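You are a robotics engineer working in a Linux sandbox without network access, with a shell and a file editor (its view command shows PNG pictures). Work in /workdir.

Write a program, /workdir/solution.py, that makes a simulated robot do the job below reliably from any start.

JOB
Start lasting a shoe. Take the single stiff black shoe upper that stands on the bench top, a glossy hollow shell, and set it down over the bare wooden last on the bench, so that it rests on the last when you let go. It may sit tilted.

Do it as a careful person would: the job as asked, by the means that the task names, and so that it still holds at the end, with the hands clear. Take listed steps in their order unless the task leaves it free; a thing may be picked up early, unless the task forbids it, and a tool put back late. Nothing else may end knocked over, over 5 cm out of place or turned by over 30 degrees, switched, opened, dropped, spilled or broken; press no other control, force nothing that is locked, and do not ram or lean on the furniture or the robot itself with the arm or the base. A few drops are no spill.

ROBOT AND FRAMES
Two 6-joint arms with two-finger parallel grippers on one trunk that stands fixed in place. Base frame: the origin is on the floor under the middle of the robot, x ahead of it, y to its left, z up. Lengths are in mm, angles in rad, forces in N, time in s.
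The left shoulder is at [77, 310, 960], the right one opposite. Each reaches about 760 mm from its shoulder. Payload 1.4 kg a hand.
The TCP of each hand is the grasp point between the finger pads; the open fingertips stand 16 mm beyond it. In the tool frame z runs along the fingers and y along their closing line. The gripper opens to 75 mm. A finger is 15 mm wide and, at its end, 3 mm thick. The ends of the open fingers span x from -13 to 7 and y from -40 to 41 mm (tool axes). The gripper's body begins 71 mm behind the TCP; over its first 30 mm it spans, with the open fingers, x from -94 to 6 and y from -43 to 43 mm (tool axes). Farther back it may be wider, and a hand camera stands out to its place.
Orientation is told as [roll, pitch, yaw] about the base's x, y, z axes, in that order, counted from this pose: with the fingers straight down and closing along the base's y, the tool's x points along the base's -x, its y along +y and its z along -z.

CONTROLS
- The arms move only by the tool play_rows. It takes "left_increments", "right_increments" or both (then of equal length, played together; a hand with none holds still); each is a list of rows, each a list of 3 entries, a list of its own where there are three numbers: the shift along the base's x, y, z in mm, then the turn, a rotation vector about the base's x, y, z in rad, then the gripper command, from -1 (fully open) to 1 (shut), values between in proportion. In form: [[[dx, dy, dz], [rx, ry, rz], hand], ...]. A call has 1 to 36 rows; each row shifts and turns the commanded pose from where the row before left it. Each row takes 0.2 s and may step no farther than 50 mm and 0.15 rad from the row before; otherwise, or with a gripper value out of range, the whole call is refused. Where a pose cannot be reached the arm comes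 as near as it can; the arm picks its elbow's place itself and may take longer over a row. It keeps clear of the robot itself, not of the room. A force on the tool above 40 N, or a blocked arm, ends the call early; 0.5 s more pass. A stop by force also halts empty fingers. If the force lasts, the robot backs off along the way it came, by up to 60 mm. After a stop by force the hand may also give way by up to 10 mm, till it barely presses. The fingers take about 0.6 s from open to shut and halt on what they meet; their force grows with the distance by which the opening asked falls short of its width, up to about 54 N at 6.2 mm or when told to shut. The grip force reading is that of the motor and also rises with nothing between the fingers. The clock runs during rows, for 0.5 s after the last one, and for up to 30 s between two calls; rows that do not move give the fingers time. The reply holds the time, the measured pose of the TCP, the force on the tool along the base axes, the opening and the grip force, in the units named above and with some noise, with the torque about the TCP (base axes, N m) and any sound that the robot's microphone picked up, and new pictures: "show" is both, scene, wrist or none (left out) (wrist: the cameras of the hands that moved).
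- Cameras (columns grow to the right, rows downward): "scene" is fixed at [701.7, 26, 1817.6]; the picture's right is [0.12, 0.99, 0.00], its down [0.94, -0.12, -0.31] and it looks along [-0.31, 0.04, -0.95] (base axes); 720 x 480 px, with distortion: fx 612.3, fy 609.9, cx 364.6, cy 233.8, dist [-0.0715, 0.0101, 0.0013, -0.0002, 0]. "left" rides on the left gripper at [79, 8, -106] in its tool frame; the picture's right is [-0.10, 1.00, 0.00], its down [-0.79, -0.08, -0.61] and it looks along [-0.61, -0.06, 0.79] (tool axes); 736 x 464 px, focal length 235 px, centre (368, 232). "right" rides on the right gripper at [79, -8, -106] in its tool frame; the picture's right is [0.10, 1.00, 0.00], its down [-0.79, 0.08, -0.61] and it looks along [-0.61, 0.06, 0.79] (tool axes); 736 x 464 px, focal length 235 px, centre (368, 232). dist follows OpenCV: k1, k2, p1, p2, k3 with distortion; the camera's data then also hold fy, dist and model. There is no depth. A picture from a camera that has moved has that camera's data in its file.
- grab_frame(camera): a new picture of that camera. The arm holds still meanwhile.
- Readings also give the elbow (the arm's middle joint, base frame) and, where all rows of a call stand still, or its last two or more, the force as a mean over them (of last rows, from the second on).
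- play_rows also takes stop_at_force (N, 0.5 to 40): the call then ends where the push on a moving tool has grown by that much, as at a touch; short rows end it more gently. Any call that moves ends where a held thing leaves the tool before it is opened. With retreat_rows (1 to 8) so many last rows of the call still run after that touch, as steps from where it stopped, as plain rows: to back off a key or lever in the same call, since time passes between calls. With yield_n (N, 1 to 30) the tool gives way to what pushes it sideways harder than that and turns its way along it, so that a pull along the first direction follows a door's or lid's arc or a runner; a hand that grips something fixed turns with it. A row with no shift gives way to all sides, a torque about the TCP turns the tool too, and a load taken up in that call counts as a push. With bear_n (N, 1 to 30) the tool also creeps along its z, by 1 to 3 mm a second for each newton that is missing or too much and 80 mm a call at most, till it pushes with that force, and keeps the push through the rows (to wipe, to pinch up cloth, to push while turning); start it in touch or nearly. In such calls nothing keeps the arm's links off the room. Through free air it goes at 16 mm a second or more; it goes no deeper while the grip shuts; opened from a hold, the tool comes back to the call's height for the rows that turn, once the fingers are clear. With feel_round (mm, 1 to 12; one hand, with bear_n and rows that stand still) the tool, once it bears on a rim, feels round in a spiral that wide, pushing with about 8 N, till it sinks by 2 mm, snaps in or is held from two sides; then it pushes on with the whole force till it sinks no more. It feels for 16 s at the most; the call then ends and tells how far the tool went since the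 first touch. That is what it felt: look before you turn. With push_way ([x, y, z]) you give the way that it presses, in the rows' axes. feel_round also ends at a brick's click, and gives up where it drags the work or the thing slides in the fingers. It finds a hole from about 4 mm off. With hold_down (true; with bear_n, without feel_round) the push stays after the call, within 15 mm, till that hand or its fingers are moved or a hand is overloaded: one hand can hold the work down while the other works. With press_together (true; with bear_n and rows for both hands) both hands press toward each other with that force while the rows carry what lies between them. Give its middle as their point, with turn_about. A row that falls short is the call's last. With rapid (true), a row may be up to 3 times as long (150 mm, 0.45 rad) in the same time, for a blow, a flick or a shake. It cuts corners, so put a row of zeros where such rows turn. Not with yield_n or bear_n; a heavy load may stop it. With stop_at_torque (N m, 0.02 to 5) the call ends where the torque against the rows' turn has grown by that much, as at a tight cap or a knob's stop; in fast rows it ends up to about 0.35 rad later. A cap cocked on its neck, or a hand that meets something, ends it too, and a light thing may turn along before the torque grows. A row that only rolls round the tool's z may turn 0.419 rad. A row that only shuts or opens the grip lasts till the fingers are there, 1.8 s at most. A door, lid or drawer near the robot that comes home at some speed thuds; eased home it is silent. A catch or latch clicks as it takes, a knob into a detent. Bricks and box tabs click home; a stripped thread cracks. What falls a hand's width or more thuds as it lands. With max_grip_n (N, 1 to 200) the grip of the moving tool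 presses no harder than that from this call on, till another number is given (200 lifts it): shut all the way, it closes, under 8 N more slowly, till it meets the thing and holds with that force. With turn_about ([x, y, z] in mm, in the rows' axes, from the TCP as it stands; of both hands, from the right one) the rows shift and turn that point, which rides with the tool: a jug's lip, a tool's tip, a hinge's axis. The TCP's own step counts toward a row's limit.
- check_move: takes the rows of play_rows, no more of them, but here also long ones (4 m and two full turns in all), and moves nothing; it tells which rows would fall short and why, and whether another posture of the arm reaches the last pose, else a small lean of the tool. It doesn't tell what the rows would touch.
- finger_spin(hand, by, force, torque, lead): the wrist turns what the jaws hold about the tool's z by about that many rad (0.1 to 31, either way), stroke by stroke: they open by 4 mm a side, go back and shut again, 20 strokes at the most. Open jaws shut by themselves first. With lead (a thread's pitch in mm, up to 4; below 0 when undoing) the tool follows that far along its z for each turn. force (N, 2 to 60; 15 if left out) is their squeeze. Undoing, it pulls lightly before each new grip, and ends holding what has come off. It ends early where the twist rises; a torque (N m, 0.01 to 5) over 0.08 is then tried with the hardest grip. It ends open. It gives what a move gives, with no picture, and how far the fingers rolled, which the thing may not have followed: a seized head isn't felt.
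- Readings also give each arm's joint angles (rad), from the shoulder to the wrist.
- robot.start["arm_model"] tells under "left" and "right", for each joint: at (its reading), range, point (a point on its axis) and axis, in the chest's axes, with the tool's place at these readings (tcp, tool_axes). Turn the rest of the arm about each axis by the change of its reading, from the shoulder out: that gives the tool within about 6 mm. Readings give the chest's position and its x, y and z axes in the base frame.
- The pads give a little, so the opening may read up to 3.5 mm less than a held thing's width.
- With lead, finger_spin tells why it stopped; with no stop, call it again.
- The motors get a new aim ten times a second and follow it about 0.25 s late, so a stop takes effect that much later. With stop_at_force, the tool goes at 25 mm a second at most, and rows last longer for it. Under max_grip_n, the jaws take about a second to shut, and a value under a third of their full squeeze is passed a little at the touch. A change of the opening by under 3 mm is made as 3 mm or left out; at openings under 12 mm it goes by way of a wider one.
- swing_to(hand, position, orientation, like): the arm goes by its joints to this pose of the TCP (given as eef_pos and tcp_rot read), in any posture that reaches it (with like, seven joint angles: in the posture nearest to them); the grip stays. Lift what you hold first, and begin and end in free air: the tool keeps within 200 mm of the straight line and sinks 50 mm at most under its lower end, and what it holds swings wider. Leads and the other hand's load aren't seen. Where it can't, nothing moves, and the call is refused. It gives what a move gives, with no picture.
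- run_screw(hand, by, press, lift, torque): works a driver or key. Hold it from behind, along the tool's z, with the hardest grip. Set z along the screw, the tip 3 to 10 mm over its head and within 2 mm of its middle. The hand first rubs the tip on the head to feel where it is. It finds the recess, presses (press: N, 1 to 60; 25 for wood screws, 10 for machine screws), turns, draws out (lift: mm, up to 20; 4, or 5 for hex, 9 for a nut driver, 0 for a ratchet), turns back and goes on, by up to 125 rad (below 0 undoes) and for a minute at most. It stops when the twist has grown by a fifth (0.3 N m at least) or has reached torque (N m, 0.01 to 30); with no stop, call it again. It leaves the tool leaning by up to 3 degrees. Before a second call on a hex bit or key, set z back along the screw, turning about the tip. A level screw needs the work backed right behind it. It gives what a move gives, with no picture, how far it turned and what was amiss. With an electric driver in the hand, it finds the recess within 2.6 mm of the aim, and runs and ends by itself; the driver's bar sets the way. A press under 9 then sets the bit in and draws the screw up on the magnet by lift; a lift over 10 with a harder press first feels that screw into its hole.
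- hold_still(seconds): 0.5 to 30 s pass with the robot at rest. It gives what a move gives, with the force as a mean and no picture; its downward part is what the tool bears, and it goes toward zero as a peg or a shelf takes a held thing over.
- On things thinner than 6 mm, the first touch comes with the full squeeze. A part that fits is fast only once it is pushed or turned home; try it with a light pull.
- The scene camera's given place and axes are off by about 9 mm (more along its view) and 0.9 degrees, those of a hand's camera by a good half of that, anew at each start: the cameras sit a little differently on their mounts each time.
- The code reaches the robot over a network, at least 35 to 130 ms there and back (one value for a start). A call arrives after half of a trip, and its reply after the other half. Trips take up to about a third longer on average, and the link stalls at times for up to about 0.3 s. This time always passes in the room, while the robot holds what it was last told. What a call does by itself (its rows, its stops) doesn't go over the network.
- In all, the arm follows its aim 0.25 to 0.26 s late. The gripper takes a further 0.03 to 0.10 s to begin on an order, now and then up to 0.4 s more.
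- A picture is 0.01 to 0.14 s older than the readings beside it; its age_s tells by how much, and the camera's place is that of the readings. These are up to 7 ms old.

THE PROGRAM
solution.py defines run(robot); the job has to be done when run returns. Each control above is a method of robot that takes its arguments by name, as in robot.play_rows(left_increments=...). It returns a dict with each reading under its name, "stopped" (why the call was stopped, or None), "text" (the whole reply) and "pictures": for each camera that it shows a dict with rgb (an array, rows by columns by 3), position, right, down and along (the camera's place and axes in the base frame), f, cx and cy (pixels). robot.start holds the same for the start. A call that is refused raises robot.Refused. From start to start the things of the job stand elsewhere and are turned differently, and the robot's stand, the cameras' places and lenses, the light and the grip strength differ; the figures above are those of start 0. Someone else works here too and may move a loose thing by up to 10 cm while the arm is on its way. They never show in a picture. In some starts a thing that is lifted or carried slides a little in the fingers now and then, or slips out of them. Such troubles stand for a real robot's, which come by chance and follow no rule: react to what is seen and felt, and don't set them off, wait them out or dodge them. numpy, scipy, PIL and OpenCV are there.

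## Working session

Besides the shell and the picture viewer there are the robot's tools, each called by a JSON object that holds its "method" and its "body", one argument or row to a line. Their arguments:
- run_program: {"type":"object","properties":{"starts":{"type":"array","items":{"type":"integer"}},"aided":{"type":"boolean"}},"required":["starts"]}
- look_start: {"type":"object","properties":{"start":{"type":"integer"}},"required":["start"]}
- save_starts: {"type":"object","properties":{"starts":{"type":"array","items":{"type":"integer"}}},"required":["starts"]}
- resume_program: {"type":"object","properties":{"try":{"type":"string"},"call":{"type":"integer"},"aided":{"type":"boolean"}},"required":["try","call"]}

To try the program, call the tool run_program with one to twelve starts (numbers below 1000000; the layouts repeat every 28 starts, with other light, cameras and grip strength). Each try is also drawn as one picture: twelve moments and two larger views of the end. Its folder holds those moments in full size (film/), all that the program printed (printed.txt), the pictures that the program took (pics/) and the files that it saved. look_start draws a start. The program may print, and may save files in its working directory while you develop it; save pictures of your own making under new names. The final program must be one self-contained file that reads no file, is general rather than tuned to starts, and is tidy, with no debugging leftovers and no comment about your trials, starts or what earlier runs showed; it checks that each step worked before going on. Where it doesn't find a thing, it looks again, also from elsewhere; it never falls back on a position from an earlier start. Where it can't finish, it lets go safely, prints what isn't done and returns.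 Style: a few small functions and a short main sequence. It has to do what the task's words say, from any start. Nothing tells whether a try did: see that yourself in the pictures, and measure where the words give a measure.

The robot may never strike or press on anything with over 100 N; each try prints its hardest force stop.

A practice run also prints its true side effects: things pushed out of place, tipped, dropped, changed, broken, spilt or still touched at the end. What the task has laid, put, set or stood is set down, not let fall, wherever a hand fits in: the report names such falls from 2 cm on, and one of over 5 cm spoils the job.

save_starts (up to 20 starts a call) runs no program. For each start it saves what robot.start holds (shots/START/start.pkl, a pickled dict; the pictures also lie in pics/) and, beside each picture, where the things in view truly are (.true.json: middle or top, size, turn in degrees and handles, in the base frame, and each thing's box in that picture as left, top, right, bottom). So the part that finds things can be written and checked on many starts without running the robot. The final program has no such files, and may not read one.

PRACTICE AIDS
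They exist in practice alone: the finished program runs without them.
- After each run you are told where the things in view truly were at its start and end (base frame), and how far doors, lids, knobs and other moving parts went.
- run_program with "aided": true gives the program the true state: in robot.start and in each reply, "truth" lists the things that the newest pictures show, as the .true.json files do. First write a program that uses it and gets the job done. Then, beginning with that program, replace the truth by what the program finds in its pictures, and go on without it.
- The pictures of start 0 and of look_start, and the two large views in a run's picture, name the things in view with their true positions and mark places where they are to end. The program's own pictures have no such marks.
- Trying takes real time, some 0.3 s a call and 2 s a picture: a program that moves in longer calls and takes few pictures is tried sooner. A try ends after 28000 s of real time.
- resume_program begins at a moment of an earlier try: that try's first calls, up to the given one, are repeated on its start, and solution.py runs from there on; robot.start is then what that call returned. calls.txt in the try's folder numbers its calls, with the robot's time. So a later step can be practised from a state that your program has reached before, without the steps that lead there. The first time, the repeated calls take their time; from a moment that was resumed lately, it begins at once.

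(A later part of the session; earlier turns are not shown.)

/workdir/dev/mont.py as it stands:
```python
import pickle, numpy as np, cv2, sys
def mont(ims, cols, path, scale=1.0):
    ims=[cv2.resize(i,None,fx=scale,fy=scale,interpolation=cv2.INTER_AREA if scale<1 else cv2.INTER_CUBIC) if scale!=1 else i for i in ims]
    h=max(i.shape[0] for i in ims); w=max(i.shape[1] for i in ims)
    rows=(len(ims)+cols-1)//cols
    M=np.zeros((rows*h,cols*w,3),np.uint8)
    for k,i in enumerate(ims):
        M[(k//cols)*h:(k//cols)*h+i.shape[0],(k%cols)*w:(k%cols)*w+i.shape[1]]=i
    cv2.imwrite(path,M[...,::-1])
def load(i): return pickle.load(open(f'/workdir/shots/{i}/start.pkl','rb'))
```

View /workdir/dev/up.png

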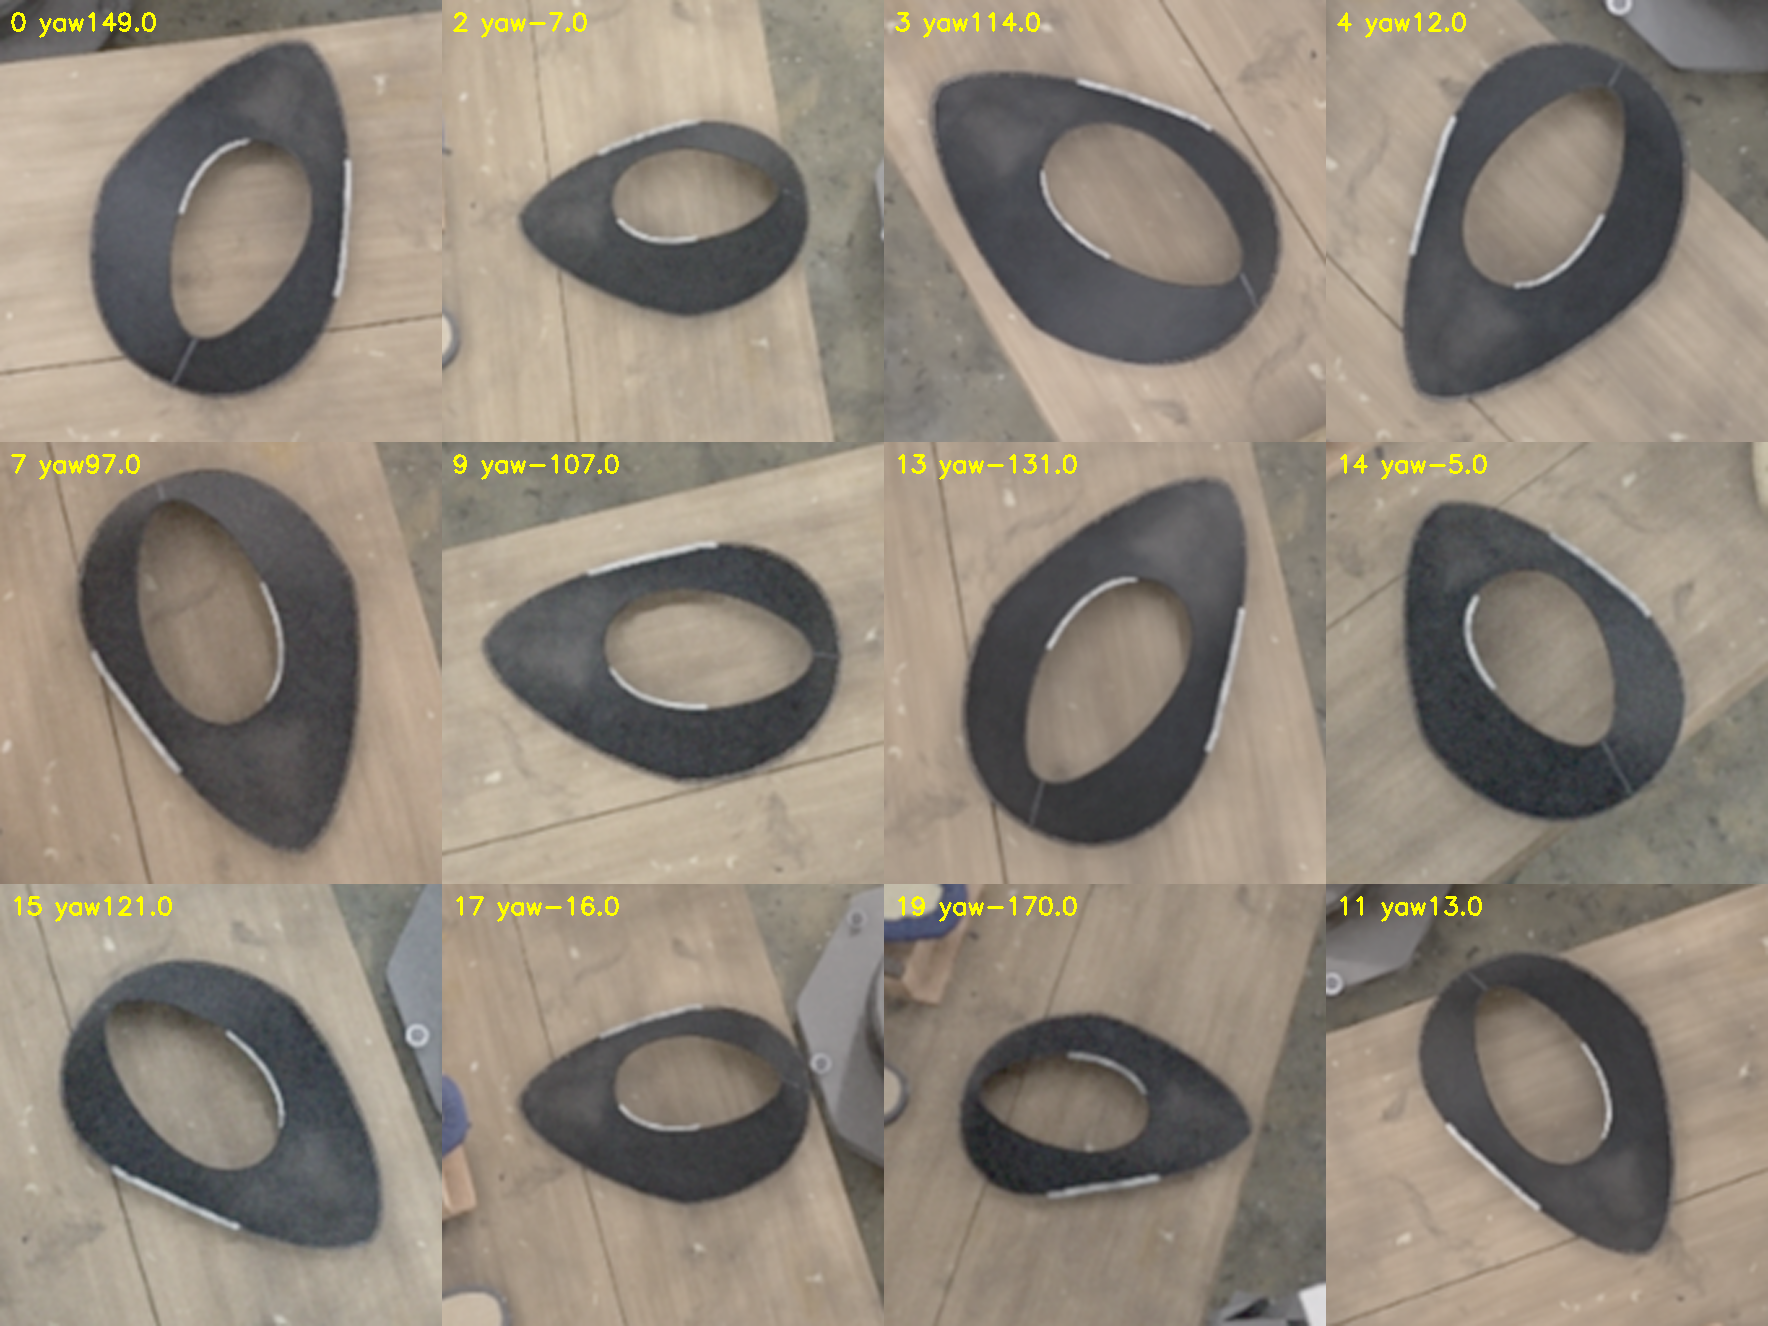

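View /workdir/dev/la.png

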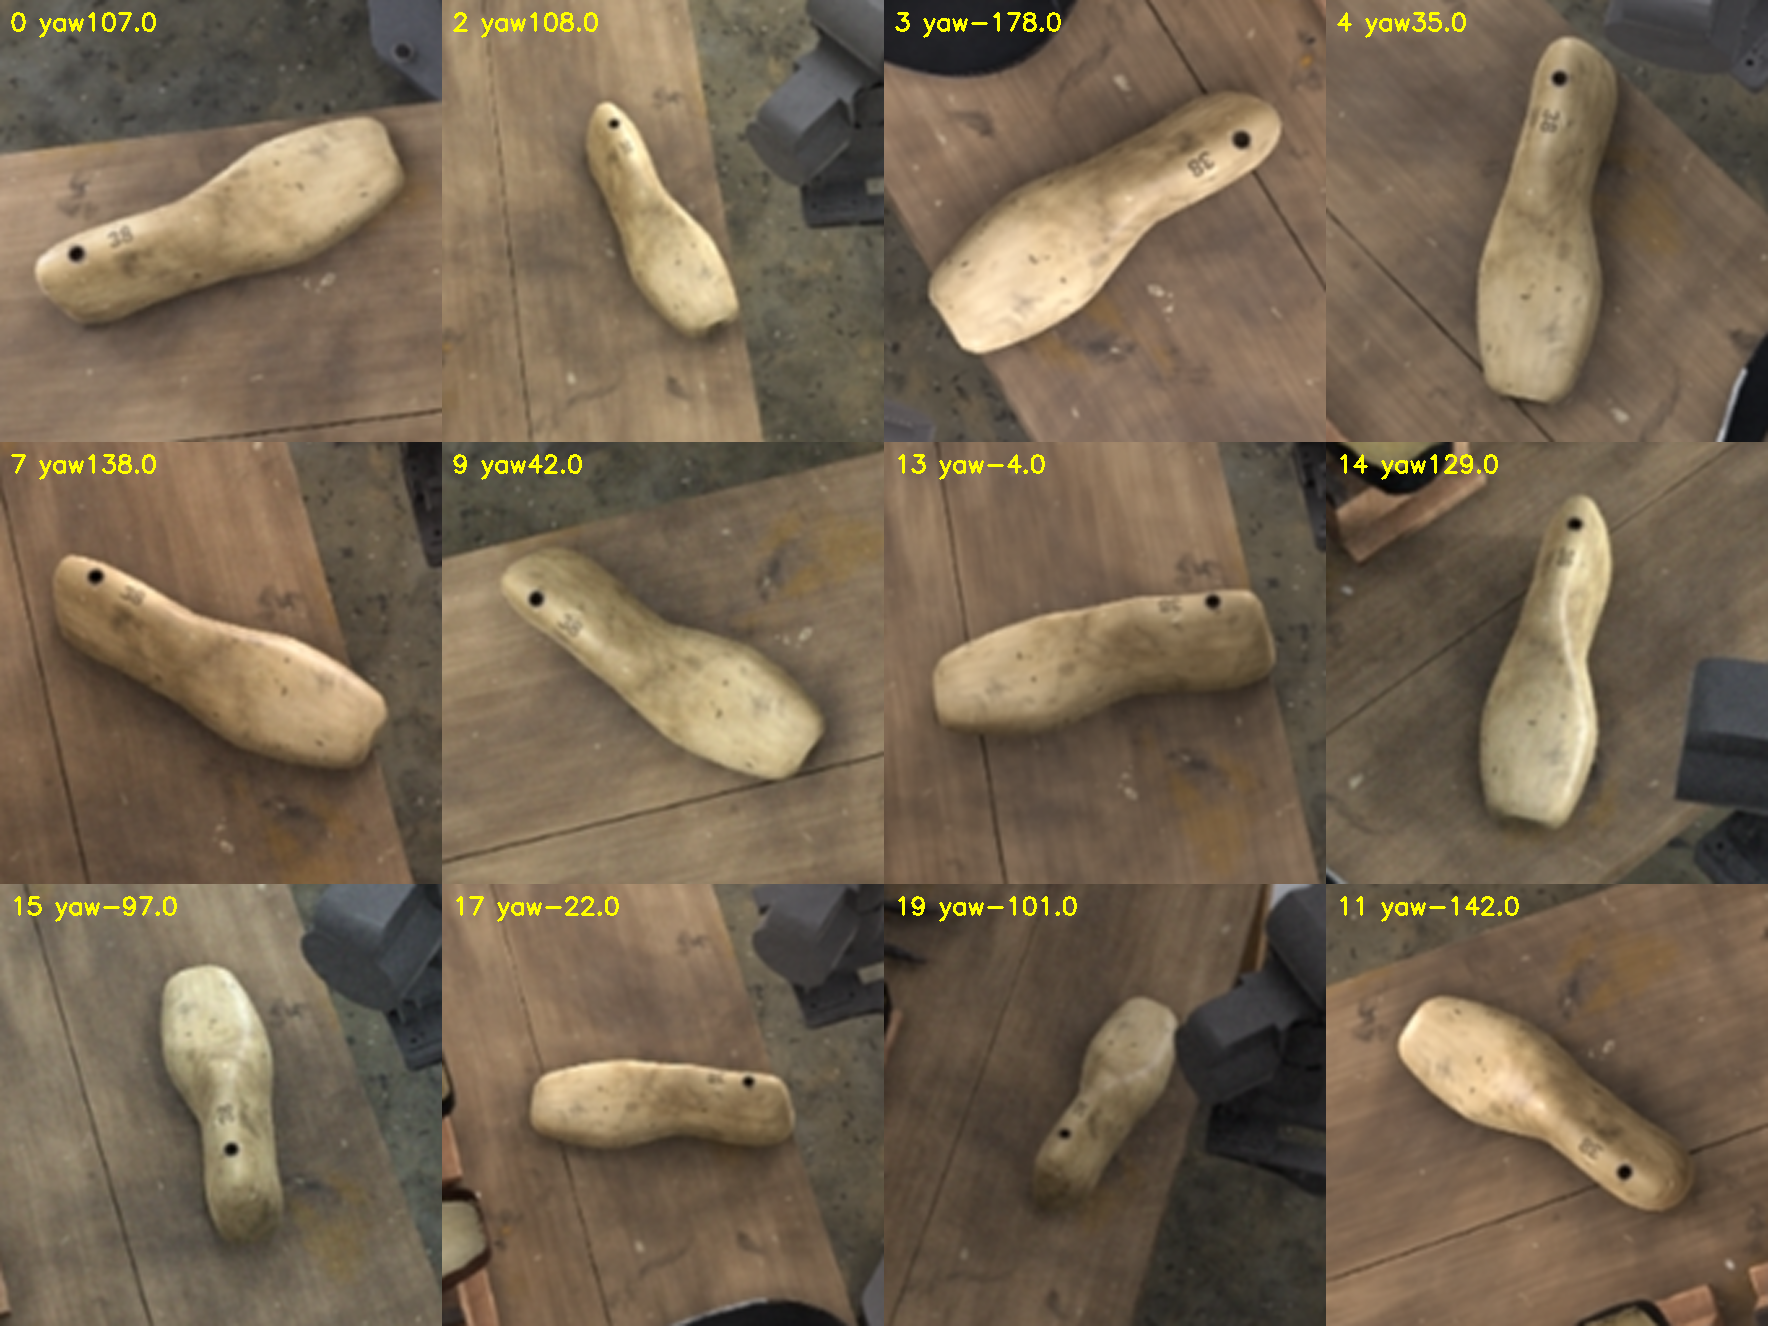

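```bash
cd /workdir/dev; cat > kin.py <<'E'
import numpy as np
from scipy.spatial.transform import Rotation as Rot
DOWN=np.diag([-1.,1.,-1.])
def rotv(v): return Rot.from_rotvec(v).as_matrix()
def logr(R): return Rot.from_matrix(R).as_rotvec()
def pose(R,p):
    T=np.eye(4);T[:3,:3]=R;T[:3,3]=p;return T
def read_pose(r,h):
    return pose(Rot.from_euler('xyz',r[h+'_tcp_rot']).as_matrix()@DOWN,r[h+'_eef_pos'])
class Kin:
    def __init__(s,start,h):
        m=start['arm_model'][h]; k=[0,1,3,4,5,6]
        C=np.array(start['chest axes']).T; c=np.array(start['chest position'])
        s.q0=np.array(m['at'])[k]; s.lim=np.array(m['range'])[k]
        s.pt=np.array(m['point'])[k]@C.T+c; ax=np.array(m['axis'])[k]@C.T
        s.ax=ax/np.linalg.norm(ax,axis=1,keepdims=True)
        s.T0=pose(Rot.from_matrix(C@np.array(m['tool_axes']).T).as_matrix(),C@m['tcp']+c)
        s.K=[np.cross(np.eye(3),a) for a in s.ax]
    def fk(s,q,jac=False):
        R=np.eye(3);p=np.zeros(3);A=[];P=[]
        for d,K,a,pt in zip(q-s.q0,s.K,s.ax,s.pt):
            A.append(R@a);P.append(R@pt+p)
            r=np.eye(3)+np.sin(d)*K+(1-np.cos(d))*K@K
            p=p+R@(pt-r@pt);R=R@r
        T=pose(R,p)@s.T0
        if not jac: return T
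        A=np.array(A);P=np.array(P)
        return T,np.vstack([np.cross(A,T[:3,3]-P).T,A.T*200]),P
    def ik(s,T,q,margin=0.05,it=40):
        q=np.array(q,float)
        for _ in range(it):
            F,J,_p=s.fk(q,True)
            e=np.r_[T[:3,3]-F[:3,3],200*logr(T[:3,:3]@F[:3,:3].T)]
            if np.linalg.norm(e)<0.5: return q
            d=np.linalg.solve(J.T@J+100*np.eye(6),J.T@e)
            q=np.clip(q+d*min(1,0.5/np.abs(d).max()),s.lim[:,0]+margin,s.lim[:,1]-margin)
        return None
E
python3 -c "
from kin import *; from mont import load
d=load(0)
for h in ('left','right'):
    k=Kin(d,h); print(k.T0.round(3)); print(read_pose(d,h).round(3))
    q=np.array([0,0,np.pi/2,0,np.pi/2,0]); T,J,P=k.fk(q,True); print(T.round(3),P.round(1),(J[3:].T/200).round(3))
    for i in (5,7,16):
        e=load(i); qq=np.array(e[h+'_joint angles'])[[0,1,3,4,5,6]]; print((k.fk(qq)-read_pose(e,h)).round(3)[:3,3])
"

```

```text
[[-1.00000e+00 -2.00000e-03 -2.00000e-03  2.70391e+02]
 [-2.00000e-03  1.00000e+00  1.10000e-02  4.56546e+02]
 [ 2.00000e-03  1.10000e-02 -1.00000e+00  1.02040e+03]
 [ 0.00000e+00  0.00000e+00  0.00000e+00  1.00000e+00]]
[[-1.0000e+00 -2.0000e-03 -2.0000e-03  2.7040e+02]
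 [-2.0000e-03  1.0000e+00  1.1000e-02  4.5650e+02]
 [ 2.0000e-03  1.1000e-02 -1.0000e+00  1.0204e+03]
 [ 0.0000e+00  0.0000e+00  0.0000e+00  1.0000e+00]]
[[-0.000000e+00  0.000000e+00  1.000000e+00  5.652530e+02]
 [-0.000000e+00  1.000000e+00 -0.000000e+00  2.999190e+02]
 [-1.000000e+00 -0.000000e+00 -0.000000e+00  1.239938e+03]
 [ 0.000000e+00  0.000000e+00  0.000000e+00  1.000000e+00]] [[  60.   300.1  919.1]
 [  80.   300.1  960. ]
 [  80.   300.  1224. ]
 [ 325.   300.  1284. ]
 [ 398.9  300.  1323.5]
 [ 434.3  300.  1284. ]] [[ 0.  0. -1.]
 [ 0.  1.  0.]
 [ 0.  1.  0.]
 [ 0.  1.  0.]
 [ 0. -0.  1.]
 [-1.  0.  0.]]
[-0.035  0.277  0.543]
[-0.16   0.055 -0.393]
[-0.386  0.247  0.053]
[[-1.00000e+00 -2.00000e-03  6.00000e-03  2.56981e+02]
 [-2.00000e-03  1.00000e+00  0.00000e+00 -9.32510e+01]
 [-6.00000e-03  0.00000e+00 -1.00000e+00  1.02240e+03]
 [ 0.00000e+00  0.00000e+00  0.00000e+00  1.00000e+00]]
[[-1.0000e+00 -2.0000e-03  7.0000e-03  2.5710e+02]
 [-2.0000e-03  1.0000e+00  0.0000e+00 -9.3200e+01]
 [-7.0000e-03  0.0000e+00 -1.0000e+00  1.0225e+03]
 [ 0.0000e+00  0.0000e+00  0.0000e+00  1.0000e+00]]
[[-0.00000e+00  0.00000e+00  1.00000e+00  5.65176e+02]
 [-0.00000e+00  1.00000e+00 -0.00000e+00 -3.00015e+02]
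 [-1.00000e+00 -0.00000e+00 -0.00000e+00  1.23992e+03]
 [ 0.00000e+00  0.00000e+00  0.00000e+00  1.00000e+00]] [[  59.8 -299.9  919.1]
 [  79.8 -299.8  960. ]
 [  79.9 -299.9 1224. ]
 [ 324.8 -299.9 1284. ]
 [ 398.8 -300.  1323.5]
 [ 434.2 -300.  1283.9]] [[ 0.  0.  1.]
 [ 0.  1.  0.]
 [ 0.  1.  0.]
 [ 0.  1. -0.]
 [-0.  0. -1.]
 [ 1. -0. -0.]]
[-0.366  0.136  0.35 ]
[-0.082 -0.002  0.39 ]
[ 0.146 -0.097  0.076]
```

```bash
cd /workdir/dev; cat > arm.py <<'E'
class Arm(Kin):
    def __init__(s,robot,h):
        Kin.__init__(s,robot.start,h); s.robot=robot; s.h=h; s.r=robot.start
        s.cmd=read_pose(s.r,h); s.q=s.q0.copy(); s.grip=-1
    def now(s): return read_pose(s.r,s.h)
    def joints(s): return np.array(s.r[s.h+'_joint angles'])[[0,1,3,4,5,6]]
    def play(s,poses,**kw):
        rows=[]
        for T in poses:
            d=T[:3,3]-s.cmd[:3,3]; w=logr(T[:3,:3]@s.cmd[:3,:3].T)
            n=max(1,int(np.ceil(max(np.linalg.norm(d)/48,np.linalg.norm(w)/0.145))))
            rows+=[[(d/n).tolist(),(w/n).tolist(),s.grip]]*n; s.cmd=T
        for i in range(0,len(rows),36):
            s.r=s.robot.play_rows(**{s.h+'_increments':rows[i:i+36]},**kw)
            if s.r['stopped']: print('STOP',s.r['text']); break
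        return s.r
    def goq(s,q,**kw):
        n=max(2,int(np.ceil(np.abs(q-s.q).max()/0.08)))
        ps=[s.fk(s.q+(q-s.q)*t) for t in np.linspace(0,1,n+1)[1:]]
        s.q=q; return s.play(ps+[ps[-1]],**kw)
    def line(s,T,step=20,**kw):
        A=s.cmd; d=T[:3,3]-A[:3,3]; w=logr(T[:3,:3]@A[:3,:3].T)
        n=max(1,int(np.ceil(max(np.linalg.norm(d)/step,np.linalg.norm(w)/(step*0.004)))))
        q=s.ik(T,s.q,0.0)
        if q is not None: s.q=q
        return s.play([pose(rotv(w*t)@A[:3,:3],A[:3,3]+d*t) for t in np.linspace(0,1,n+1)[1:]],**kw)
    def hand(s,g,n=4,**kw):
        s.grip=g; return s.play([s.cmd]*n,**kw)
    def seed(s,p):
        a=np.arctan2(p[1]-s.pt[0,1],p[0]-s.pt[0,0])*s.ax[0,2]
        return np.array([a,0.6,1.3,0.9,1.57,0])
E
cat > ex1.py <<'E'
import pickle
def run(robot):
    log=[]
    th={t['name']:t for t in robot.start['truth']} if isinstance(robot.start['truth'],list) else robot.start['truth']
    print(robot.start['truth'])
    up=[t for n,t in th.items() if 'upper' in n][0]; la=[t for n,t in th.items() if 'last' in n and 'margin' not in n][0]
    for h,t in (('left',up),('right',la)):
        A=Arm(robot,h); c=np.array(t['centre']); home=A.q.copy()
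        for yaw,pitch,roll,dist in [(0,0,0,130),(0,0,0,200),(0.8,0,0,150),(-0.8,0,0,150),(0,-0.6,0,170),(0,-0.9,0,200),(0,0,0.7,190),(0,0,1.0,220),(0,-0.5,0.7,200),(0,0,0,200),(0,0,-0.7,190),(0,0,-1.0,220),(0,-0.5,-0.7,200),(0,0.4,0,150)]:
            R=Rot.from_euler('zyx',[yaw,pitch,roll]).as_matrix()@DOWN
            T=pose(R,c-R@[30,0,dist])
            q=A.ik(T,A.seed(T[:3,3]))
            if q is None or T[2,3]<925: print('skip',yaw,pitch,roll,T[:3,3]); continue
            r=A.goq(q,show='wrist')
            N=A.now()
            print(h,yaw,pitch,roll,'err',(N[:3,3]-T[:3,3]).round(1),np.degrees(logr(N[:3,:3]@R.T)).round(1),'q',(A.joints()-q).round(3),r[h+'_force'],r['time_s'])
            log.append((h,r))
        A.goq(home)
    print(r['text'],r.keys(),r['truth'])
    pickle.dump(log,open('log.pkl','wb'))
E
cat kin.py arm.py ex1.py > ../solution.py
```

```text
(no output)
```

{"method": "run_program", "body": {
  "starts": [0],
  "aided": true
}}

```text
start 0: the program ran to its end; ended at 25 s after 8 calls; force stops 0; side effects: none; picture: runs/002_start0/film.png
truly, at the start (base frame, mm): stiffened upper middle [503.0, 181.0, 829.0], turned 149.0 degrees; right-foot square-toed flat last middle [458.0, -217.0, 839.0], turned 107.0 degrees
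truly, at the end (base frame, mm): stiffened upper middle [503.0, 181.0, 829.0], turned 149.0 degrees; right-foot square-toed flat last middle [458.0, -217.0, 839.0], turned 107.0 degrees
truly, parts that move: bench stove knob turns from 0 (shut) to 150 (open) degrees: 0 at the start, 0 to 0 on the way, 0 at the end; pincer handle turns from 0 (shut) to 42 (open) degrees: 10 at the start, 10 to 10 on the way, 10 at the end
0.04, -0.06, -0.01]
left_grip_width: 75.1
left_grasp_force: 0.2
left_joint angles: [-0.543, 0.119, 0.0, 1.557, 1.473, 1.576, -0.539]
left_elbow: [103.9, 325.9, 1222.0]
right_eef_pos: [386.4, -338.9, 983.2]
right_tcp_rot: [0.755, -0.378, -0.338]
right_force: [-2.4, 2.8, -1.7]
right_ft_torque: [-0.06, -0.03, -0.03]
right_grip_width: 75.1
right_grasp_force: 0.1
right_joint angles: [-0.471, 0.12, 0.0, 1.845, 0.922, 0.773, -0.176]
right_elbow: [106.0, -322.9, 1221.9]
right joints allow a turn about the tool's z of: [2.269, -1.92]
chest position: [-0.1, 0.1, 960.0]
chest axes: [[1.0, 0.0, 0.0], [0.0, 1.0, 0.0], [0.0, 0.0, 1.0]] dict_keys(['stopped', 'text', 'time_s', 'left_eef_pos', 'left_tcp_rot', 'left_force', 'left_ft_torque', 'left_grip_width', 'left_grasp_force', 'left_joint angles', 'left_elbow', 'right_eef_pos', 'right_tcp_rot', 'right_force', 'right_ft_torque', 'right_grip_width', 'right_grasp_force', 'right_joint angles', 'right_elbow', "right joints allow a turn about the tool's z of", 'chest position', 'chest axes', 'truth', 'pictures']) [{'name': 'stiffened upper', 'centre': [503.0, 181.0, 829.0], 'size': [245.0, 162.0, 58.0], 'yaw': 149.0, 'tilt': 0, 'foot_top_z': [800.0, 858.0]}, {'name': 'right-foot square-toed flat last', 'centre': [458.0, -217.0, 839.0], 'size': [234.0, 81.0, 78.0], 'yaw': 107.0, 'tilt': 0, 'foot_top_z': [800.0, 878.0]},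 {'name': 'lasting margin', 'centre': [721.0, -198.0, 900.0], 'corners': [[790.0, -238.0, 898.0], [790.0, -169.0, 898.0], [672.0, -169.0, 894.0], [672.0, -222.0, 914.0]], 'top_z': 917.0, 'own_corners': [[790.0, -170.0, 887.0], [672.0, -169.0, 914.0], [672.0, -222.0, 914.0], [790.0, -238.0, 887.0]], 'lies_open': 0.44}, {'name': 'pincer handle', 'centre': [780.0, -335.0, 809.0], 'handles': [[735.0, -327.0, 808.0]], 'moves': 'turns', 'axis': [0.03, 0.0, -1.0], 'pivot': [835.0, -345.0, 799.0], 'now': 10.0, 'shut_open': [0.0, 42.0]}, {'name': 'pincers', 'centre': [778.0, -356.0, 809.0], 'size': [196.0, 47.0, 21.0], 'yaw': 9.0, 'tilt': 1, 'foot_top_z': [796.0, 822.0]}, {'name': 'lasting margin', 'centre': [721.0, -52.0, 901.0], 'corners': [[790.0, -81.0, 898.0], [790.0, -12.0, 898.0], [672.0, -28.0, 915.0], [672.0, -81.0, 895.0]], 'top_z': 917.0, 'own_corners': [[790.0, -13.0, 887.0], [672.0, -28.0, 915.0], [672.0, -81.0, 916.0], [790.0, -81.0, 887.0]], 'lies_open': 0.49}, {'name': 'shoe on its last', 'centre': [790.0, -200.0, 853.0], 'size': [237.0, 83.0, 82.0], 'yaw': 180.0, 'tilt': 0, 'foot_top_z': [812.0, 895.0]}]
```

```bash
cd /workdir/runs/002_start0; ls . pics; cat calls.txt | cut -c1-200; grep -E "^(skip|left |right )" printed.txt | cut -c1-220
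```

```text
.:
calls.txt
film
film.png
log.pkl
pics
printed.txt
solution.py

pics:
000_left.json
000_left.png
000_right.json
000_right.png
000_scene.json
000_scene.png
001_left.json
001_left.png
002_left.json
002_left.png
004_left.json
004_left.png
007_right.json
007_right.png
008_right.json
008_right.png
010_right.json
010_right.png
1 3.2 s play_rows
2 5.4 s play_rows
3 9.3 s play_rows
4 12.1 s play_rows
5 15.0 s play_rows
6 17.2 s play_rows
7 21.1 s play_rows
8 24.9 s play_rows
skip 0 0 0 [533. 181. 959.]
skip 0 0 0 [ 533.  181. 1029.]
skip 0.8 0 0 [523.90120128 202.52068273 979.        ]
skip -0.8 0 0 [523.90120128 159.47931727 979.        ]
left 0 -0.6 0 err [ 1.4 -0.7 -0.7] [-0.1  0.7 -0.5] q [-0.002  0.013 -0.016  0.011 -0.011 -0.006] [0.7, 0.9, 0.4] 3.2
left 0 -0.9 0 err [ 1.   0.2 -0.8] [ 0.1  0.5 -0.2] q [-0.005  0.008 -0.006  0.005 -0.007 -0.005] [2.2, -0.7, 0.6] 5.4
skip 0 0 0.7 [533.          58.59863942 974.32001558]
skip 0 0 1.0 [533.          -4.12361666 947.86650729]
skip 0 -0.5 0.7 [433.44236914  58.66352597 974.24297956]
skip 0 0 0 [ 533.  181. 1029.]
skip 0 0 -0.7 [533.         303.40136058 974.32001558]
skip 0 0 -1.0 [533.         366.12361666 947.86650729]
left 0 -0.5 -0.7 err [-0.4 -0.2  0.8] [ 0.4 -0.1  0.2] q [ 0.003 -0.006  0.002 -0.001  0.007  0.002] [-2.7, -2.9, -0.7] 9.3
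skip 0 0.4 0 [589.04458117 181.         955.47659883]
skip 0 0 0 [ 488. -217.  969.]
skip 0 0 0 [ 488. -217. 1039.]
skip 0.8 0 0 [ 478.90120128 -195.47931727  989.        ]
skip -0.8 0 0 [ 478.90120128 -238.52068273  989.        ]
right 0 -0.6 0 err [ 0.2  0.3 -0.6] [0.  0.4 0. ] q [-0.001  0.007 -0.007  0.006 -0.001  0.001] [3.5, 2.8, 2.1] 15.0
right 0 -0.9 0 err [ 0.6  0.5 -0.2] [-0.1  0.6  0.3] q [-0.002  0.01  -0.01   0.008 -0.006 -0.003] [2.6, 0.0, 2.5] 17.2
skip 0 0 0.7 [ 488.         -339.40136058  984.32001558]
skip 0 0 1.0 [ 488.         -402.12361666  957.86650729]
right 0 -0.5 0.7 err [-2.   0.4 -1. ] [-0.5  0.  -0.2] q [ 0.002 -0.014  0.018 -0.011  0.01   0.006] [-2.4, 2.8, -1.7] 21.1
skip 0 0 0 [ 488. -217. 1039.]
skip 0 0 -0.7 [488.         -94.59863942 984.32001558]
skip 0 0 -1.0 [488.         -31.87638334 957.86650729]
skip 0 -0.5 -0.7 [388.44236914 -94.66352597 984.24297956]
skip 0 0.4 0 [ 544.04458117 -217.          965.47659883]
right joints allow a turn about the tool's z of: [2.269, -1.92]
```

```bash
cd /workdir/dev; python3 -c "
from mont import *
L=pickle.load(open('../runs/002_start0/log.pkl','rb'))
ims=[]
for h,r in L:
    im=r['pictures'][h]['rgb']; im=(255*(im/255.)**0.7).astype(np.uint8)
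    ims.append(im[0:300,168:568].copy())
mont(ims,3,'a.png',1.5)
"
```

```text
(no output)
```

View /workdir/dev/a.png

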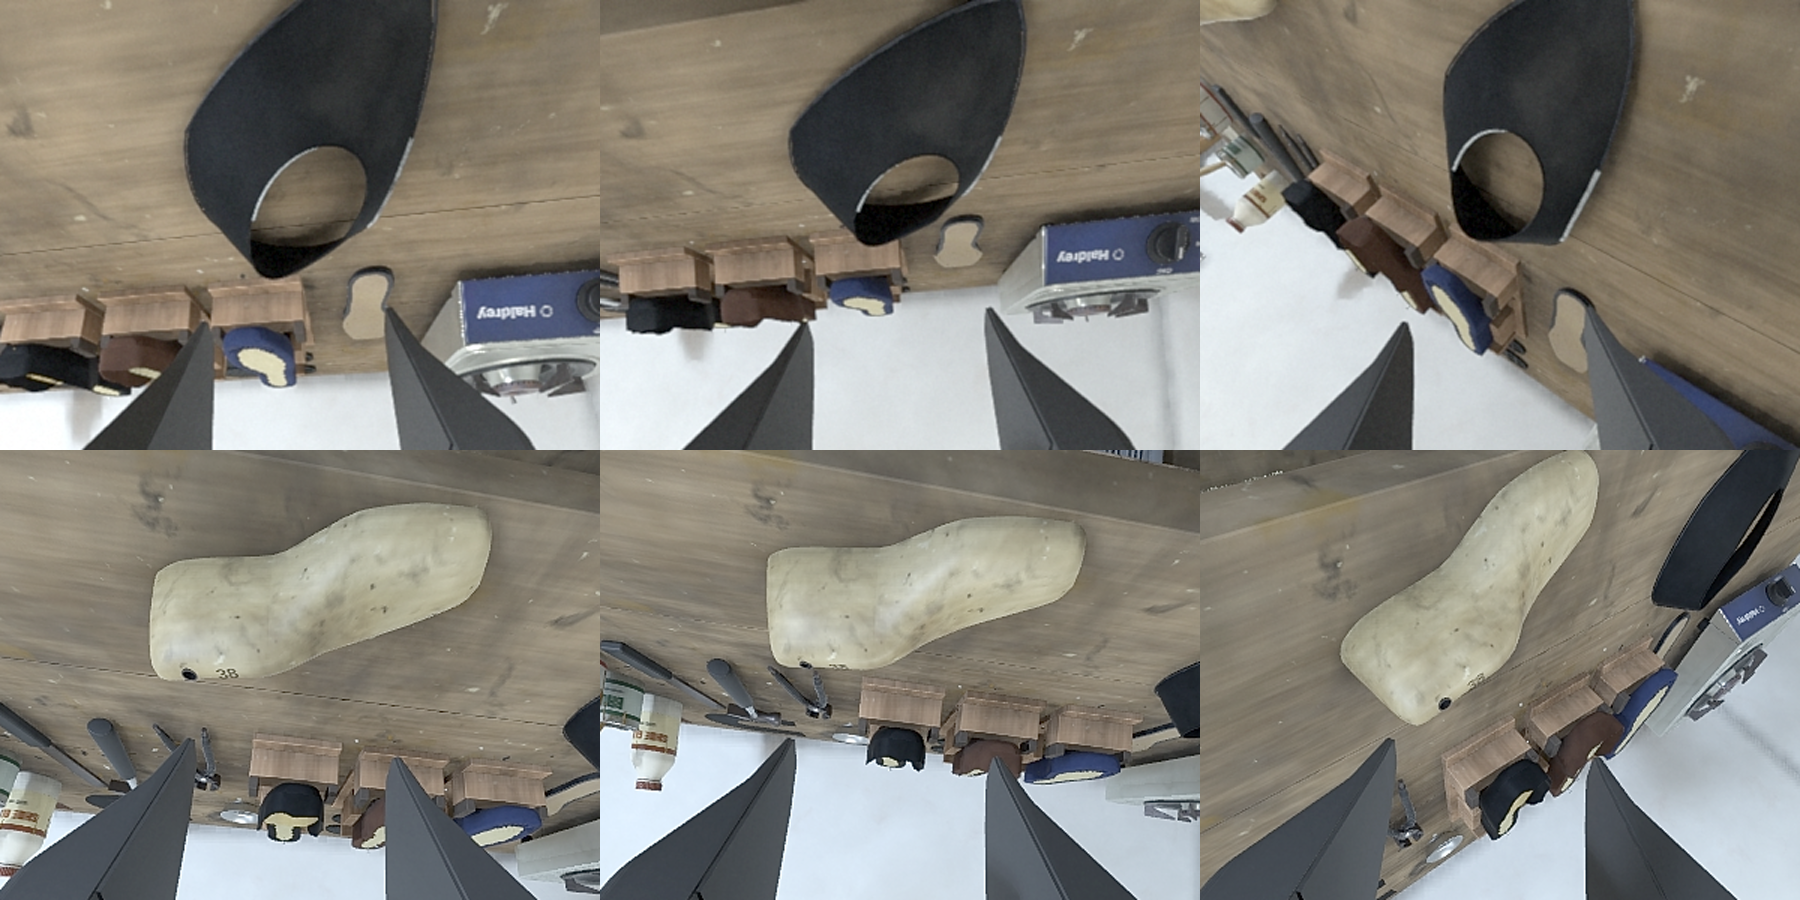

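```bash
cd /workdir/dev; cat > ex1.py <<'E'
import pickle
def run(robot):
    log=[]
    th={t['name']:t for t in robot.start['truth']}
    up=th['stiffened upper']; la=th['right-foot square-toed flat last']
    for h,t in (('left',up),('right',la)):
        A=Arm(robot,h); c=np.array(t['centre']); home=A.q.copy()
        az=np.arctan2(c[1]-A.pt[0,1],c[0]-A.pt[0,0])
        for yaw,pitch,roll,dist in [(0,-0.25,0,130),(0,-0.45,0,170),(0,-0.8,0,190),(0.5,-1.1,0,200),(0.8,-0.8,0,170),(0,-0.6,0,170),(-0.8,-0.8,0,170),(-0.5,-1.1,0,200),(0,-0.5,0,170)]:
            R=Rot.from_euler('xyz',[roll,pitch,yaw+az]).as_matrix()@DOWN
            T=pose(R,c-R@[5,0,dist])
            q=A.ik(T,A.seed(T[:3,3]))
            if q is None or T[2,3]<915: print('skip',yaw,pitch,roll,T[:3,3]); continue
            r=A.goq(q,show='wrist')
            N=A.now()
            print(h,yaw,pitch,roll,'err',(N[:3,3]-T[:3,3]).round(1),np.degrees(logr(N[:3,:3]@R.T)).round(1),r[h+'_force'],r['time_s'])
            log.append((h,r))
        A.goq(home)
    pickle.dump(log,open('log.pkl','wb'))
E
cat kin.py arm.py ex1.py > ../solution.py
```

```text
(no output)
```

{"method": "run_program", "body": {
  "starts": [3,9,11,15],
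  "aided": true
}}

```text
start 3: the program ran to its end; ended at 61 s after 19 calls; force stops 0; side effects: none; picture: runs/003_start3/film.png
truly, at the start (base frame, mm): stiffened upper middle [530.0, 177.0, 829.0], turned 114.0 degrees; right-foot square-toed flat last middle [546.0, -48.0, 839.0], turned -178.0 degrees
truly, at the end (base frame, mm): stiffened upper middle [530.0, 177.0, 829.0], turned 114.0 degrees; right-foot square-toed flat last middle [546.0, -48.0, 839.0], turned -178.0 degrees
truly, parts that move: bench stove knob turns from 0 (shut) to 150 (open) degrees: 0 at the start, 0 to 0 on the way, 0 at the end; pincer handle turns from 0 (shut) to 42 (open) degrees: 10 at the start, 10 to 10 on the way, 10 at the end; heel tack slides from 0 (shut) to 10 (open) mm: 0 at the start, 0 to 0 on the way, 0 at the end
left 0 -0.25 0 err [ 0.2 -1.6  2.2] [-0.2 -0.  -0.1] [2.3, -0.7, 1.5] 3.2
left 0 -0.45 0 err [ 0.8 -0.4 -3.7] [0.  0.6 0. ] [4.0, -1.5, 1.7] 5.5
left 0 -0.8 0 err [ 0.6  0.4 -0.9] [0.  0.4 0.2] [4.5, -1.3, 1.7] 8.5
left 0.5 -1.1 0 err [ 0.5 -0.1  2.7] [-0.1 -0.  -0.3] [0.2, 1.2, 1.7] 11.9
left 0.8 -0.8 0 err [-2.   0.3  0.9] [ 0.3 -0.2 -0.1] [-4.6, 4.8, -1.8] 14.8
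left 0 -0.6 0 err [ 0.5 -0.8 -1.9] [0.3 0.2 0.2] [2.6, -1.6, 0.7] 18.5
left -0.8 -0.8 0 err [-1.7  0.1  1.6] [ 0.4 -0.2  0.4] [-2.0, -1.7, 0.1] 22.1
left -0.5 -1.1 0 err [ 0.3  1.  -2.3] [0.3 0.3 0.1] [2.6, 1.1, 0.5] 25.0
left 0 -0.5 0 err [-1.3  0.6  0.8] [-0.2 -0.3 -0.1] [-4.3, 1.8, -1.3] 28.3
skip 0 -0.25 0 [521.74903151 -60.57621012 966.19563462]
right 0 -0.45 0 err [-4.4 -0.1  2.4] [ 0.2  0.2 -0.1] [1.7, 1.6, 2.5] 34.5
right 0 -0.8 0 err [-0.1  0.1 -2.4] [-0.1  0.8 -0.1] [3.0, 1.4, 1.1] 37.7
right 0.5 -1.1 0 err [-0.1 -0.1  3.4] [-0.4 -0.1 -0.5] [0.7, -0.4, 0.9] 40.8
right 0.8 -0.8 0 err [-0.9 -1.   2.3] [ 0.5  0.1 -0.2] [-5.4, -0.6, -1.9] 44.0
right 0 -0.6 0 err [ 1.5 -0.8 -3.5] [-0.1  0.6  0.1] [4.6, 1.5, 1.0] 47.5
right -0.8 -0.8 0 err [-0.2 -0.9  0.5] [0.5 0.  0.2] [-4.0, -8.5, -2.4] 50.9
right -0.5 -1.1 0 err [ 1.3  0.1 -3.2] [-0.2  0.6  0.1] [2.6, 3.5, 0.0] 54.2
right 0 -0.5 0 err [-1.6 -0.1  2.6] [ 0.2 -0.6 -0.4] [-3.4, -1.3, -1.7] 57.6

start 9: the program ran to its end; ended at 58 s after 19 calls; force stops 0; side effects: none; picture: runs/003_start9/film.png
truly, at the start (base frame, mm): stiffened upper middle [552.0, 44.0, 829.0], turned -107.0 degrees; right-foot square-toed flat last middle [546.0, -302.0, 839.0], turned 42.0 degrees
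truly, at the end (base frame, mm): stiffened upper middle [552.0, 44.0, 829.0], turned -107.0 degrees; right-foot square-toed flat last middle [546.0, -302.0, 839.0], turned 42.0 degrees
truly, parts that move: bench stove knob turns from 0 (shut) to 150 (open) degrees: 0 at the start, 0 to 0 on the way, 0 at the end; pincer handle turns from 0 (shut) to 42 (open) degrees: 10 at the start, 10 to 10 on the way, 10 at the end
skip 0 -0.25 0 [527.76771767  56.61217772 956.19563462]
left 0 -0.45 0 err [-5.1  1.1 -0.4] [ 0.  0. -0.] [-5.7, 3.5, -1.8] 3.0
left 0 -0.8 0 err [-1.8 -0.3 -2.7] [0.6 0.5 0.2] [3.1, -1.0, 0.0] 6.4
left 0.5 -1.1 0 err [0.2 1.  3.1] [-0.4  0.  -0.1] [0.4, 0.4, 0.6] 9.4
left 0.8 -0.8 0 err [-1.3  1.1  3.6] [ 0.3 -0.7 -0.4] [-2.4, 3.9, -0.6] 12.6
left 0 -0.6 0 err [ 0.1 -1.2 -4.9] [0.6 0.4 0.1] [8.0, -5.4, 2.1] 16.0
left -0.8 -0.8 0 err [-1.2 -0.3  3.1] [ 0.2 -0.5  0.5] [-4.9, -0.2, -1.4] 19.5
left -0.5 -1.1 0 err [-1.6  0.1 -3.6] [0.4 0.5 0.2] [1.4, -2.0, 0.0] 22.7
left 0 -0.5 0 err [-1.3  2.4  1.6] [-0.1 -0.5 -0.4] [-6.6, 3.9, -3.0] 26.1
right 0 -0.25 0 err [-1.7  0.9  3.7] [ 0.   0.2 -0.2] [-11.8, -0.6, -4.5] 31.5
right 0 -0.45 0 err [ 2.1  0.8 -2.7] [0.2 0.8 0.2] [4.5, 0.2, 1.4] 33.7
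right 0 -0.8 0 err [ 1.2 -0.1 -2.1] [0.  0.5 0.1] [3.1, 0.4, 1.3] 36.5
right 0.5 -1.1 0 err [-0.4  0.4  1.9] [-0.3 -0.1 -0.4] [0.2, -0.1, 1.0] 39.7
right 0.8 -0.8 0 err [-1.1 -1.1  2.5] [ 0.3 -0.4 -0.2] [-1.7, 2.6, -1.3] 42.5
right 0 -0.6 0 err [ 1.3 -0.4 -2.3] [0.2 0.5 0.1] [2.7, -0.7, 1.6] 46.1
right -0.8 -0.8 0 err [-1.7 -1.   0.3] [0.1 0.2 0.3] [-2.4, -2.3, -1.3] 49.7
right -0.5 -1.1 0 err [ 0.7  1.2 -2. ] [ 0.1  0.5 -0.2] [4.3, 4.0, 0.5] 52.6
right 0 -0.5 0 err [-0.3  0.4 -0.3] [-0.1 -0.3 -0.3] [-0.3, 1.1, -0.4] 55.8

start 11: the program ran to its end; ended at 59 s after 20 calls; force stops 0; side effects: none; picture: runs/003_start11/film.png
truly, at the start (base frame, mm): stiffened upper middle [500.0, 160.0, 829.0], turned 13.0 degrees; right-foot square-toed flat last middle [526.0, -158.0, 839.0], turned -142.0 degrees
truly, at the end (base frame, mm): stiffened upper middle [500.0, 160.0, 829.0], turned 13.0 degrees; right-foot square-toed flat last middle [526.0, -158.0, 839.0], turned -142.0 degrees
truly, parts that move: bench stove knob turns from 0 (shut) to 150 (open) degrees: 0 at the start, 0 to 0 on the way, 0 at the end; pincer handle turns from 0 (shut) to 42 (open) degrees: 10 at the start, 10 to 10 on the way, 10 at the end
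left 0 -0.25 0 err [-3.4 -0.3  1.8] [-0.1 -0.2 -0.3] [-5.9, 2.4, -1.8] 3.2
left 0 -0.45 0 err [-0.  -0.9 -2.9] [ 0.2  0.7 -0.2] [0.7, -0.2, 0.5] 5.2
left 0 -0.8 0 err [ 0.5 -0.6  0.1] [0.2 0.4 0. ] [3.0, -1.5, 2.0] 7.7
left 0.5 -1.1 0 err [ 1.8 -1.5  3.1] [-0.6  0.2 -0.4] [0.0, 0.4, 2.4] 10.9
left 0.8 -0.8 0 err [-0.9  0.   1.8] [ 0.2 -0.3 -0.5] [-2.3, 2.4, -1.8] 13.5
left 0 -0.6 0 err [-0.3 -0.5 -1.9] [0.3 0.5 0.2] [2.8, -0.4, 0.5] 17.1
left -0.8 -0.8 0 err [-1.1 -0.3 -0.2] [0.4 0.  0.3] [-3.6, -2.2, -1.8] 20.7
left -0.5 -1.1 0 err [ 1.3  0.4 -1.6] [ 0.4  0.3 -0. ] [1.7, -0.6, 1.9] 23.2
left 0 -0.5 0 err [-1.4  0.9 -1. ] [-0.5 -0.5 -0.2] [-2.1, 1.3, -3.0] 26.4
right 0 -0.25 0 err [-1.4  0.4  2.9] [-0.1 -0.2 -0.1] [-6.6, -2.1, -2.8] 32.2
right 0 -0.45 0 err [ 0.4  0.9 -2.8] [-0.3  0.7 -0.2] [4.3, 1.7, 2.7] 34.6
right 0 -0.8 0 err [ 0.9  1.2 -1.5] [-0.3  0.7 -0.2] [3.1, 1.2, 1.4] 37.3
right 0.5 -1.1 0 err [1.1 0.5 2.8] [-0.4 -0.  -0.5] [0.4, 0.5, 1.0] 40.5
right 0.8 -0.8 0 err [-1.4  0.   1.6] [ 0.4 -0.2 -0.4] [-7.7, 3.0, -2.4] 43.3
right 0 -0.6 0 err [ 1.  -0.9 -2.6] [0.2 0.7 0.1] [4.1, 0.3, 1.7] 46.9
right -0.8 -0.8 0 err [-0.5 -1.5 -0.3] [0.3 0.4 0.3] [-2.7, -3.1, -1.7] 50.5
right -0.5 -1.1 0 err [ 0.3  0.7 -2.4] [ 0.1  0.7 -0.2] [2.2, 2.0, -0.1] 53.2
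right 0 -0.5 0 err [-0.4  0.5  1.1] [-0.1 -0.7 -0.4] [-4.1, -0.5, -2.9] 56.4

start 15: the program ran to its end; ended at 58 s after 20 calls; force stops 0; side effects: none; picture: runs/003_start15/film.png
truly, at the start (base frame, mm): stiffened upper middle [452.0, 156.0, 829.0], turned 121.0 degrees; right-foot square-toed flat last middle [443.0, -204.0, 839.0], turned -97.0 degrees; bench stove knob middle [650.0, 558.0, 858.0], turned to 0.0 degrees (shut 0.0, open 150.0); lasting margin middle [671.0, -148.0, 900.0], its own corners [[740.0, -120.0, 887.0], [622.0, -119.0, 914.0], [622.0, -172.0, 914.0], [740.0, -187.0, 887.0]], 44% lying open; lasting margin middle [671.0, -2.0, 901.0], its own corners [[740.0, 37.0, 887.0], [622.0, 22.0, 915.0], [622.0, -31.0, 916.0], [740.0, -30.0, 887.0]], 49% lying open
truly, at the end (base frame, mm): stiffened upper middle [452.0, 156.0, 829.0], turned 121.0 degrees; right-foot square-toed flat last middle [443.0, -204.0, 839.0], turned -97.0 degrees; bench stove knob middle [650.0, 558.0, 858.0], turned to 0.0 degrees (shut 0.0, open 150.0); lasting margin middle [671.0, -148.0, 900.0], its own corners [[740.0, -120.0, 887.0], [622.0, -119.0, 914.0], [622.0, -172.0, 914.0], [740.0, -187.0, 887.0]], 44% lying open; lasting margin middle [671.0, -2.0, 901.0], its own corners [[740.0, 37.0, 887.0], [622.0, 22.0, 915.0], [622.0, -31.0, 916.0], [740.0, -30.0, 887.0]], 49% lying open
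truly, parts that move: bench stove knob turns from 0 (shut) to 150 (open) degrees: 0 at the start, 0 to 0 on the way, 0 at the end; pincer handle turns from 0 (shut) to 42 (open) degrees: 10 at the start, 10 to 10 on the way, 10 at the end
left 0 -0.25 0 err [-3.   3.3 -0.2] [ 0.1  0.1 -0.2] [-3.9, 3.0, -1.5] 3.0
left 0 -0.45 0 err [ 1.   0.7 -2.4] [ 0.2  0.6 -0.1] [3.9, -0.9, 2.3] 4.8
left 0 -0.8 0 err [-0.9 -0.1  0.2] [ 0.2  0.4 -0. ] [3.0, -1.5, 1.5] 7.1
left 0.5 -1.1 0 err [-1.3 -0.6  2. ] [-0.1  0.2 -0.1] [-0.5, -3.4, 2.5] 10.6
left 0.8 -0.8 0 err [-2.8  0.5 -0. ] [ 0.1 -0.3 -0.3] [-2.1, 2.8, -1.4] 13.0
left 0 -0.6 0 err [-0.6 -1.3 -0. ] [ 0.3  0.2 -0.1] [3.4, -2.1, 1.9] 16.8
left -0.8 -0.8 0 err [-2.   0.5 -1.4] [ 0.7 -0.1  0. ] [-4.1, -1.9, -0.5] 20.5
left -0.5 -1.1 0 err [ 0.2 -0.6 -1.4] [ 0.4  0.4 -0.2] [4.3, 3.8, 1.3] 22.9
left 0 -0.5 0 err [0.7 0.5 1.3] [-0.4 -0.2 -0.4] [-3.7, 3.5, -2.0] 26.3
right 0 -0.25 0 err [-1.7  1.8  4.6] [ 0.2 -0.7 -0.1] [0.8, 1.1, 1.1] 31.8
right 0 -0.45 0 err [ 0.2  0.3 -0.7] [-0.   0.3  0. ] [2.7, 1.6, 1.3] 33.6
right 0 -0.8 0 err [ 0.1 -0.1  0.4] [-0.1  0.2  0.1] [1.4, 0.6, 1.6] 36.0
right 0.5 -1.1 0 err [ 0.3 -0.5  0.5] [-0.4  0.3  0.1] [0.5, 0.2, 1.8] 39.5
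right 0.8 -0.8 0 err [-2.5  0.8 -0.4] [ 0.5 -0.3 -0.2] [-2.9, 1.6, -1.3] 41.9
right 0 -0.6 0 err [ 1.9  0.6 -0.1] [0.3 0.2 0.1] [3.4, 0.5, 1.5] 45.9
right -0.8 -0.8 0 err [-1.  -2.2 -0.3] [0.5 0.4 0. ] [-0.7, -1.2, -0.7] 49.9
right -0.5 -1.1 0 err [ 0.9  0.6 -0.7] [ 0.2  0.5 -0.2] [0.2, 3.3, 1.0] 52.2
right 0 -0.5 0 err [-2.1  1.5 -0.6] [-0.  -0.2 -0.2] [-3.3, -0.1, -2.4] 55.8
```

```bash
cd /workdir/dev; python3 -c "
from mont import *
ims=[]
for s in (3,9,11,15):
  L=pickle.load(open(f'../runs/003_start{s}/log.pkl','rb'))
  L=[x for x in L if x[0]=='left']
  for k in (0,-6,-5,-2):
    h,r=L[k]
    im=r['pictures'][h]['rgb']; im=(255*(im/255.)**0.6).astype(np.uint8)
    ims.append(im[0:270,168:568][::-1,::-1].copy())
mont(ims,4,'a.png',1.15)
"
```

```text
(no output)
```

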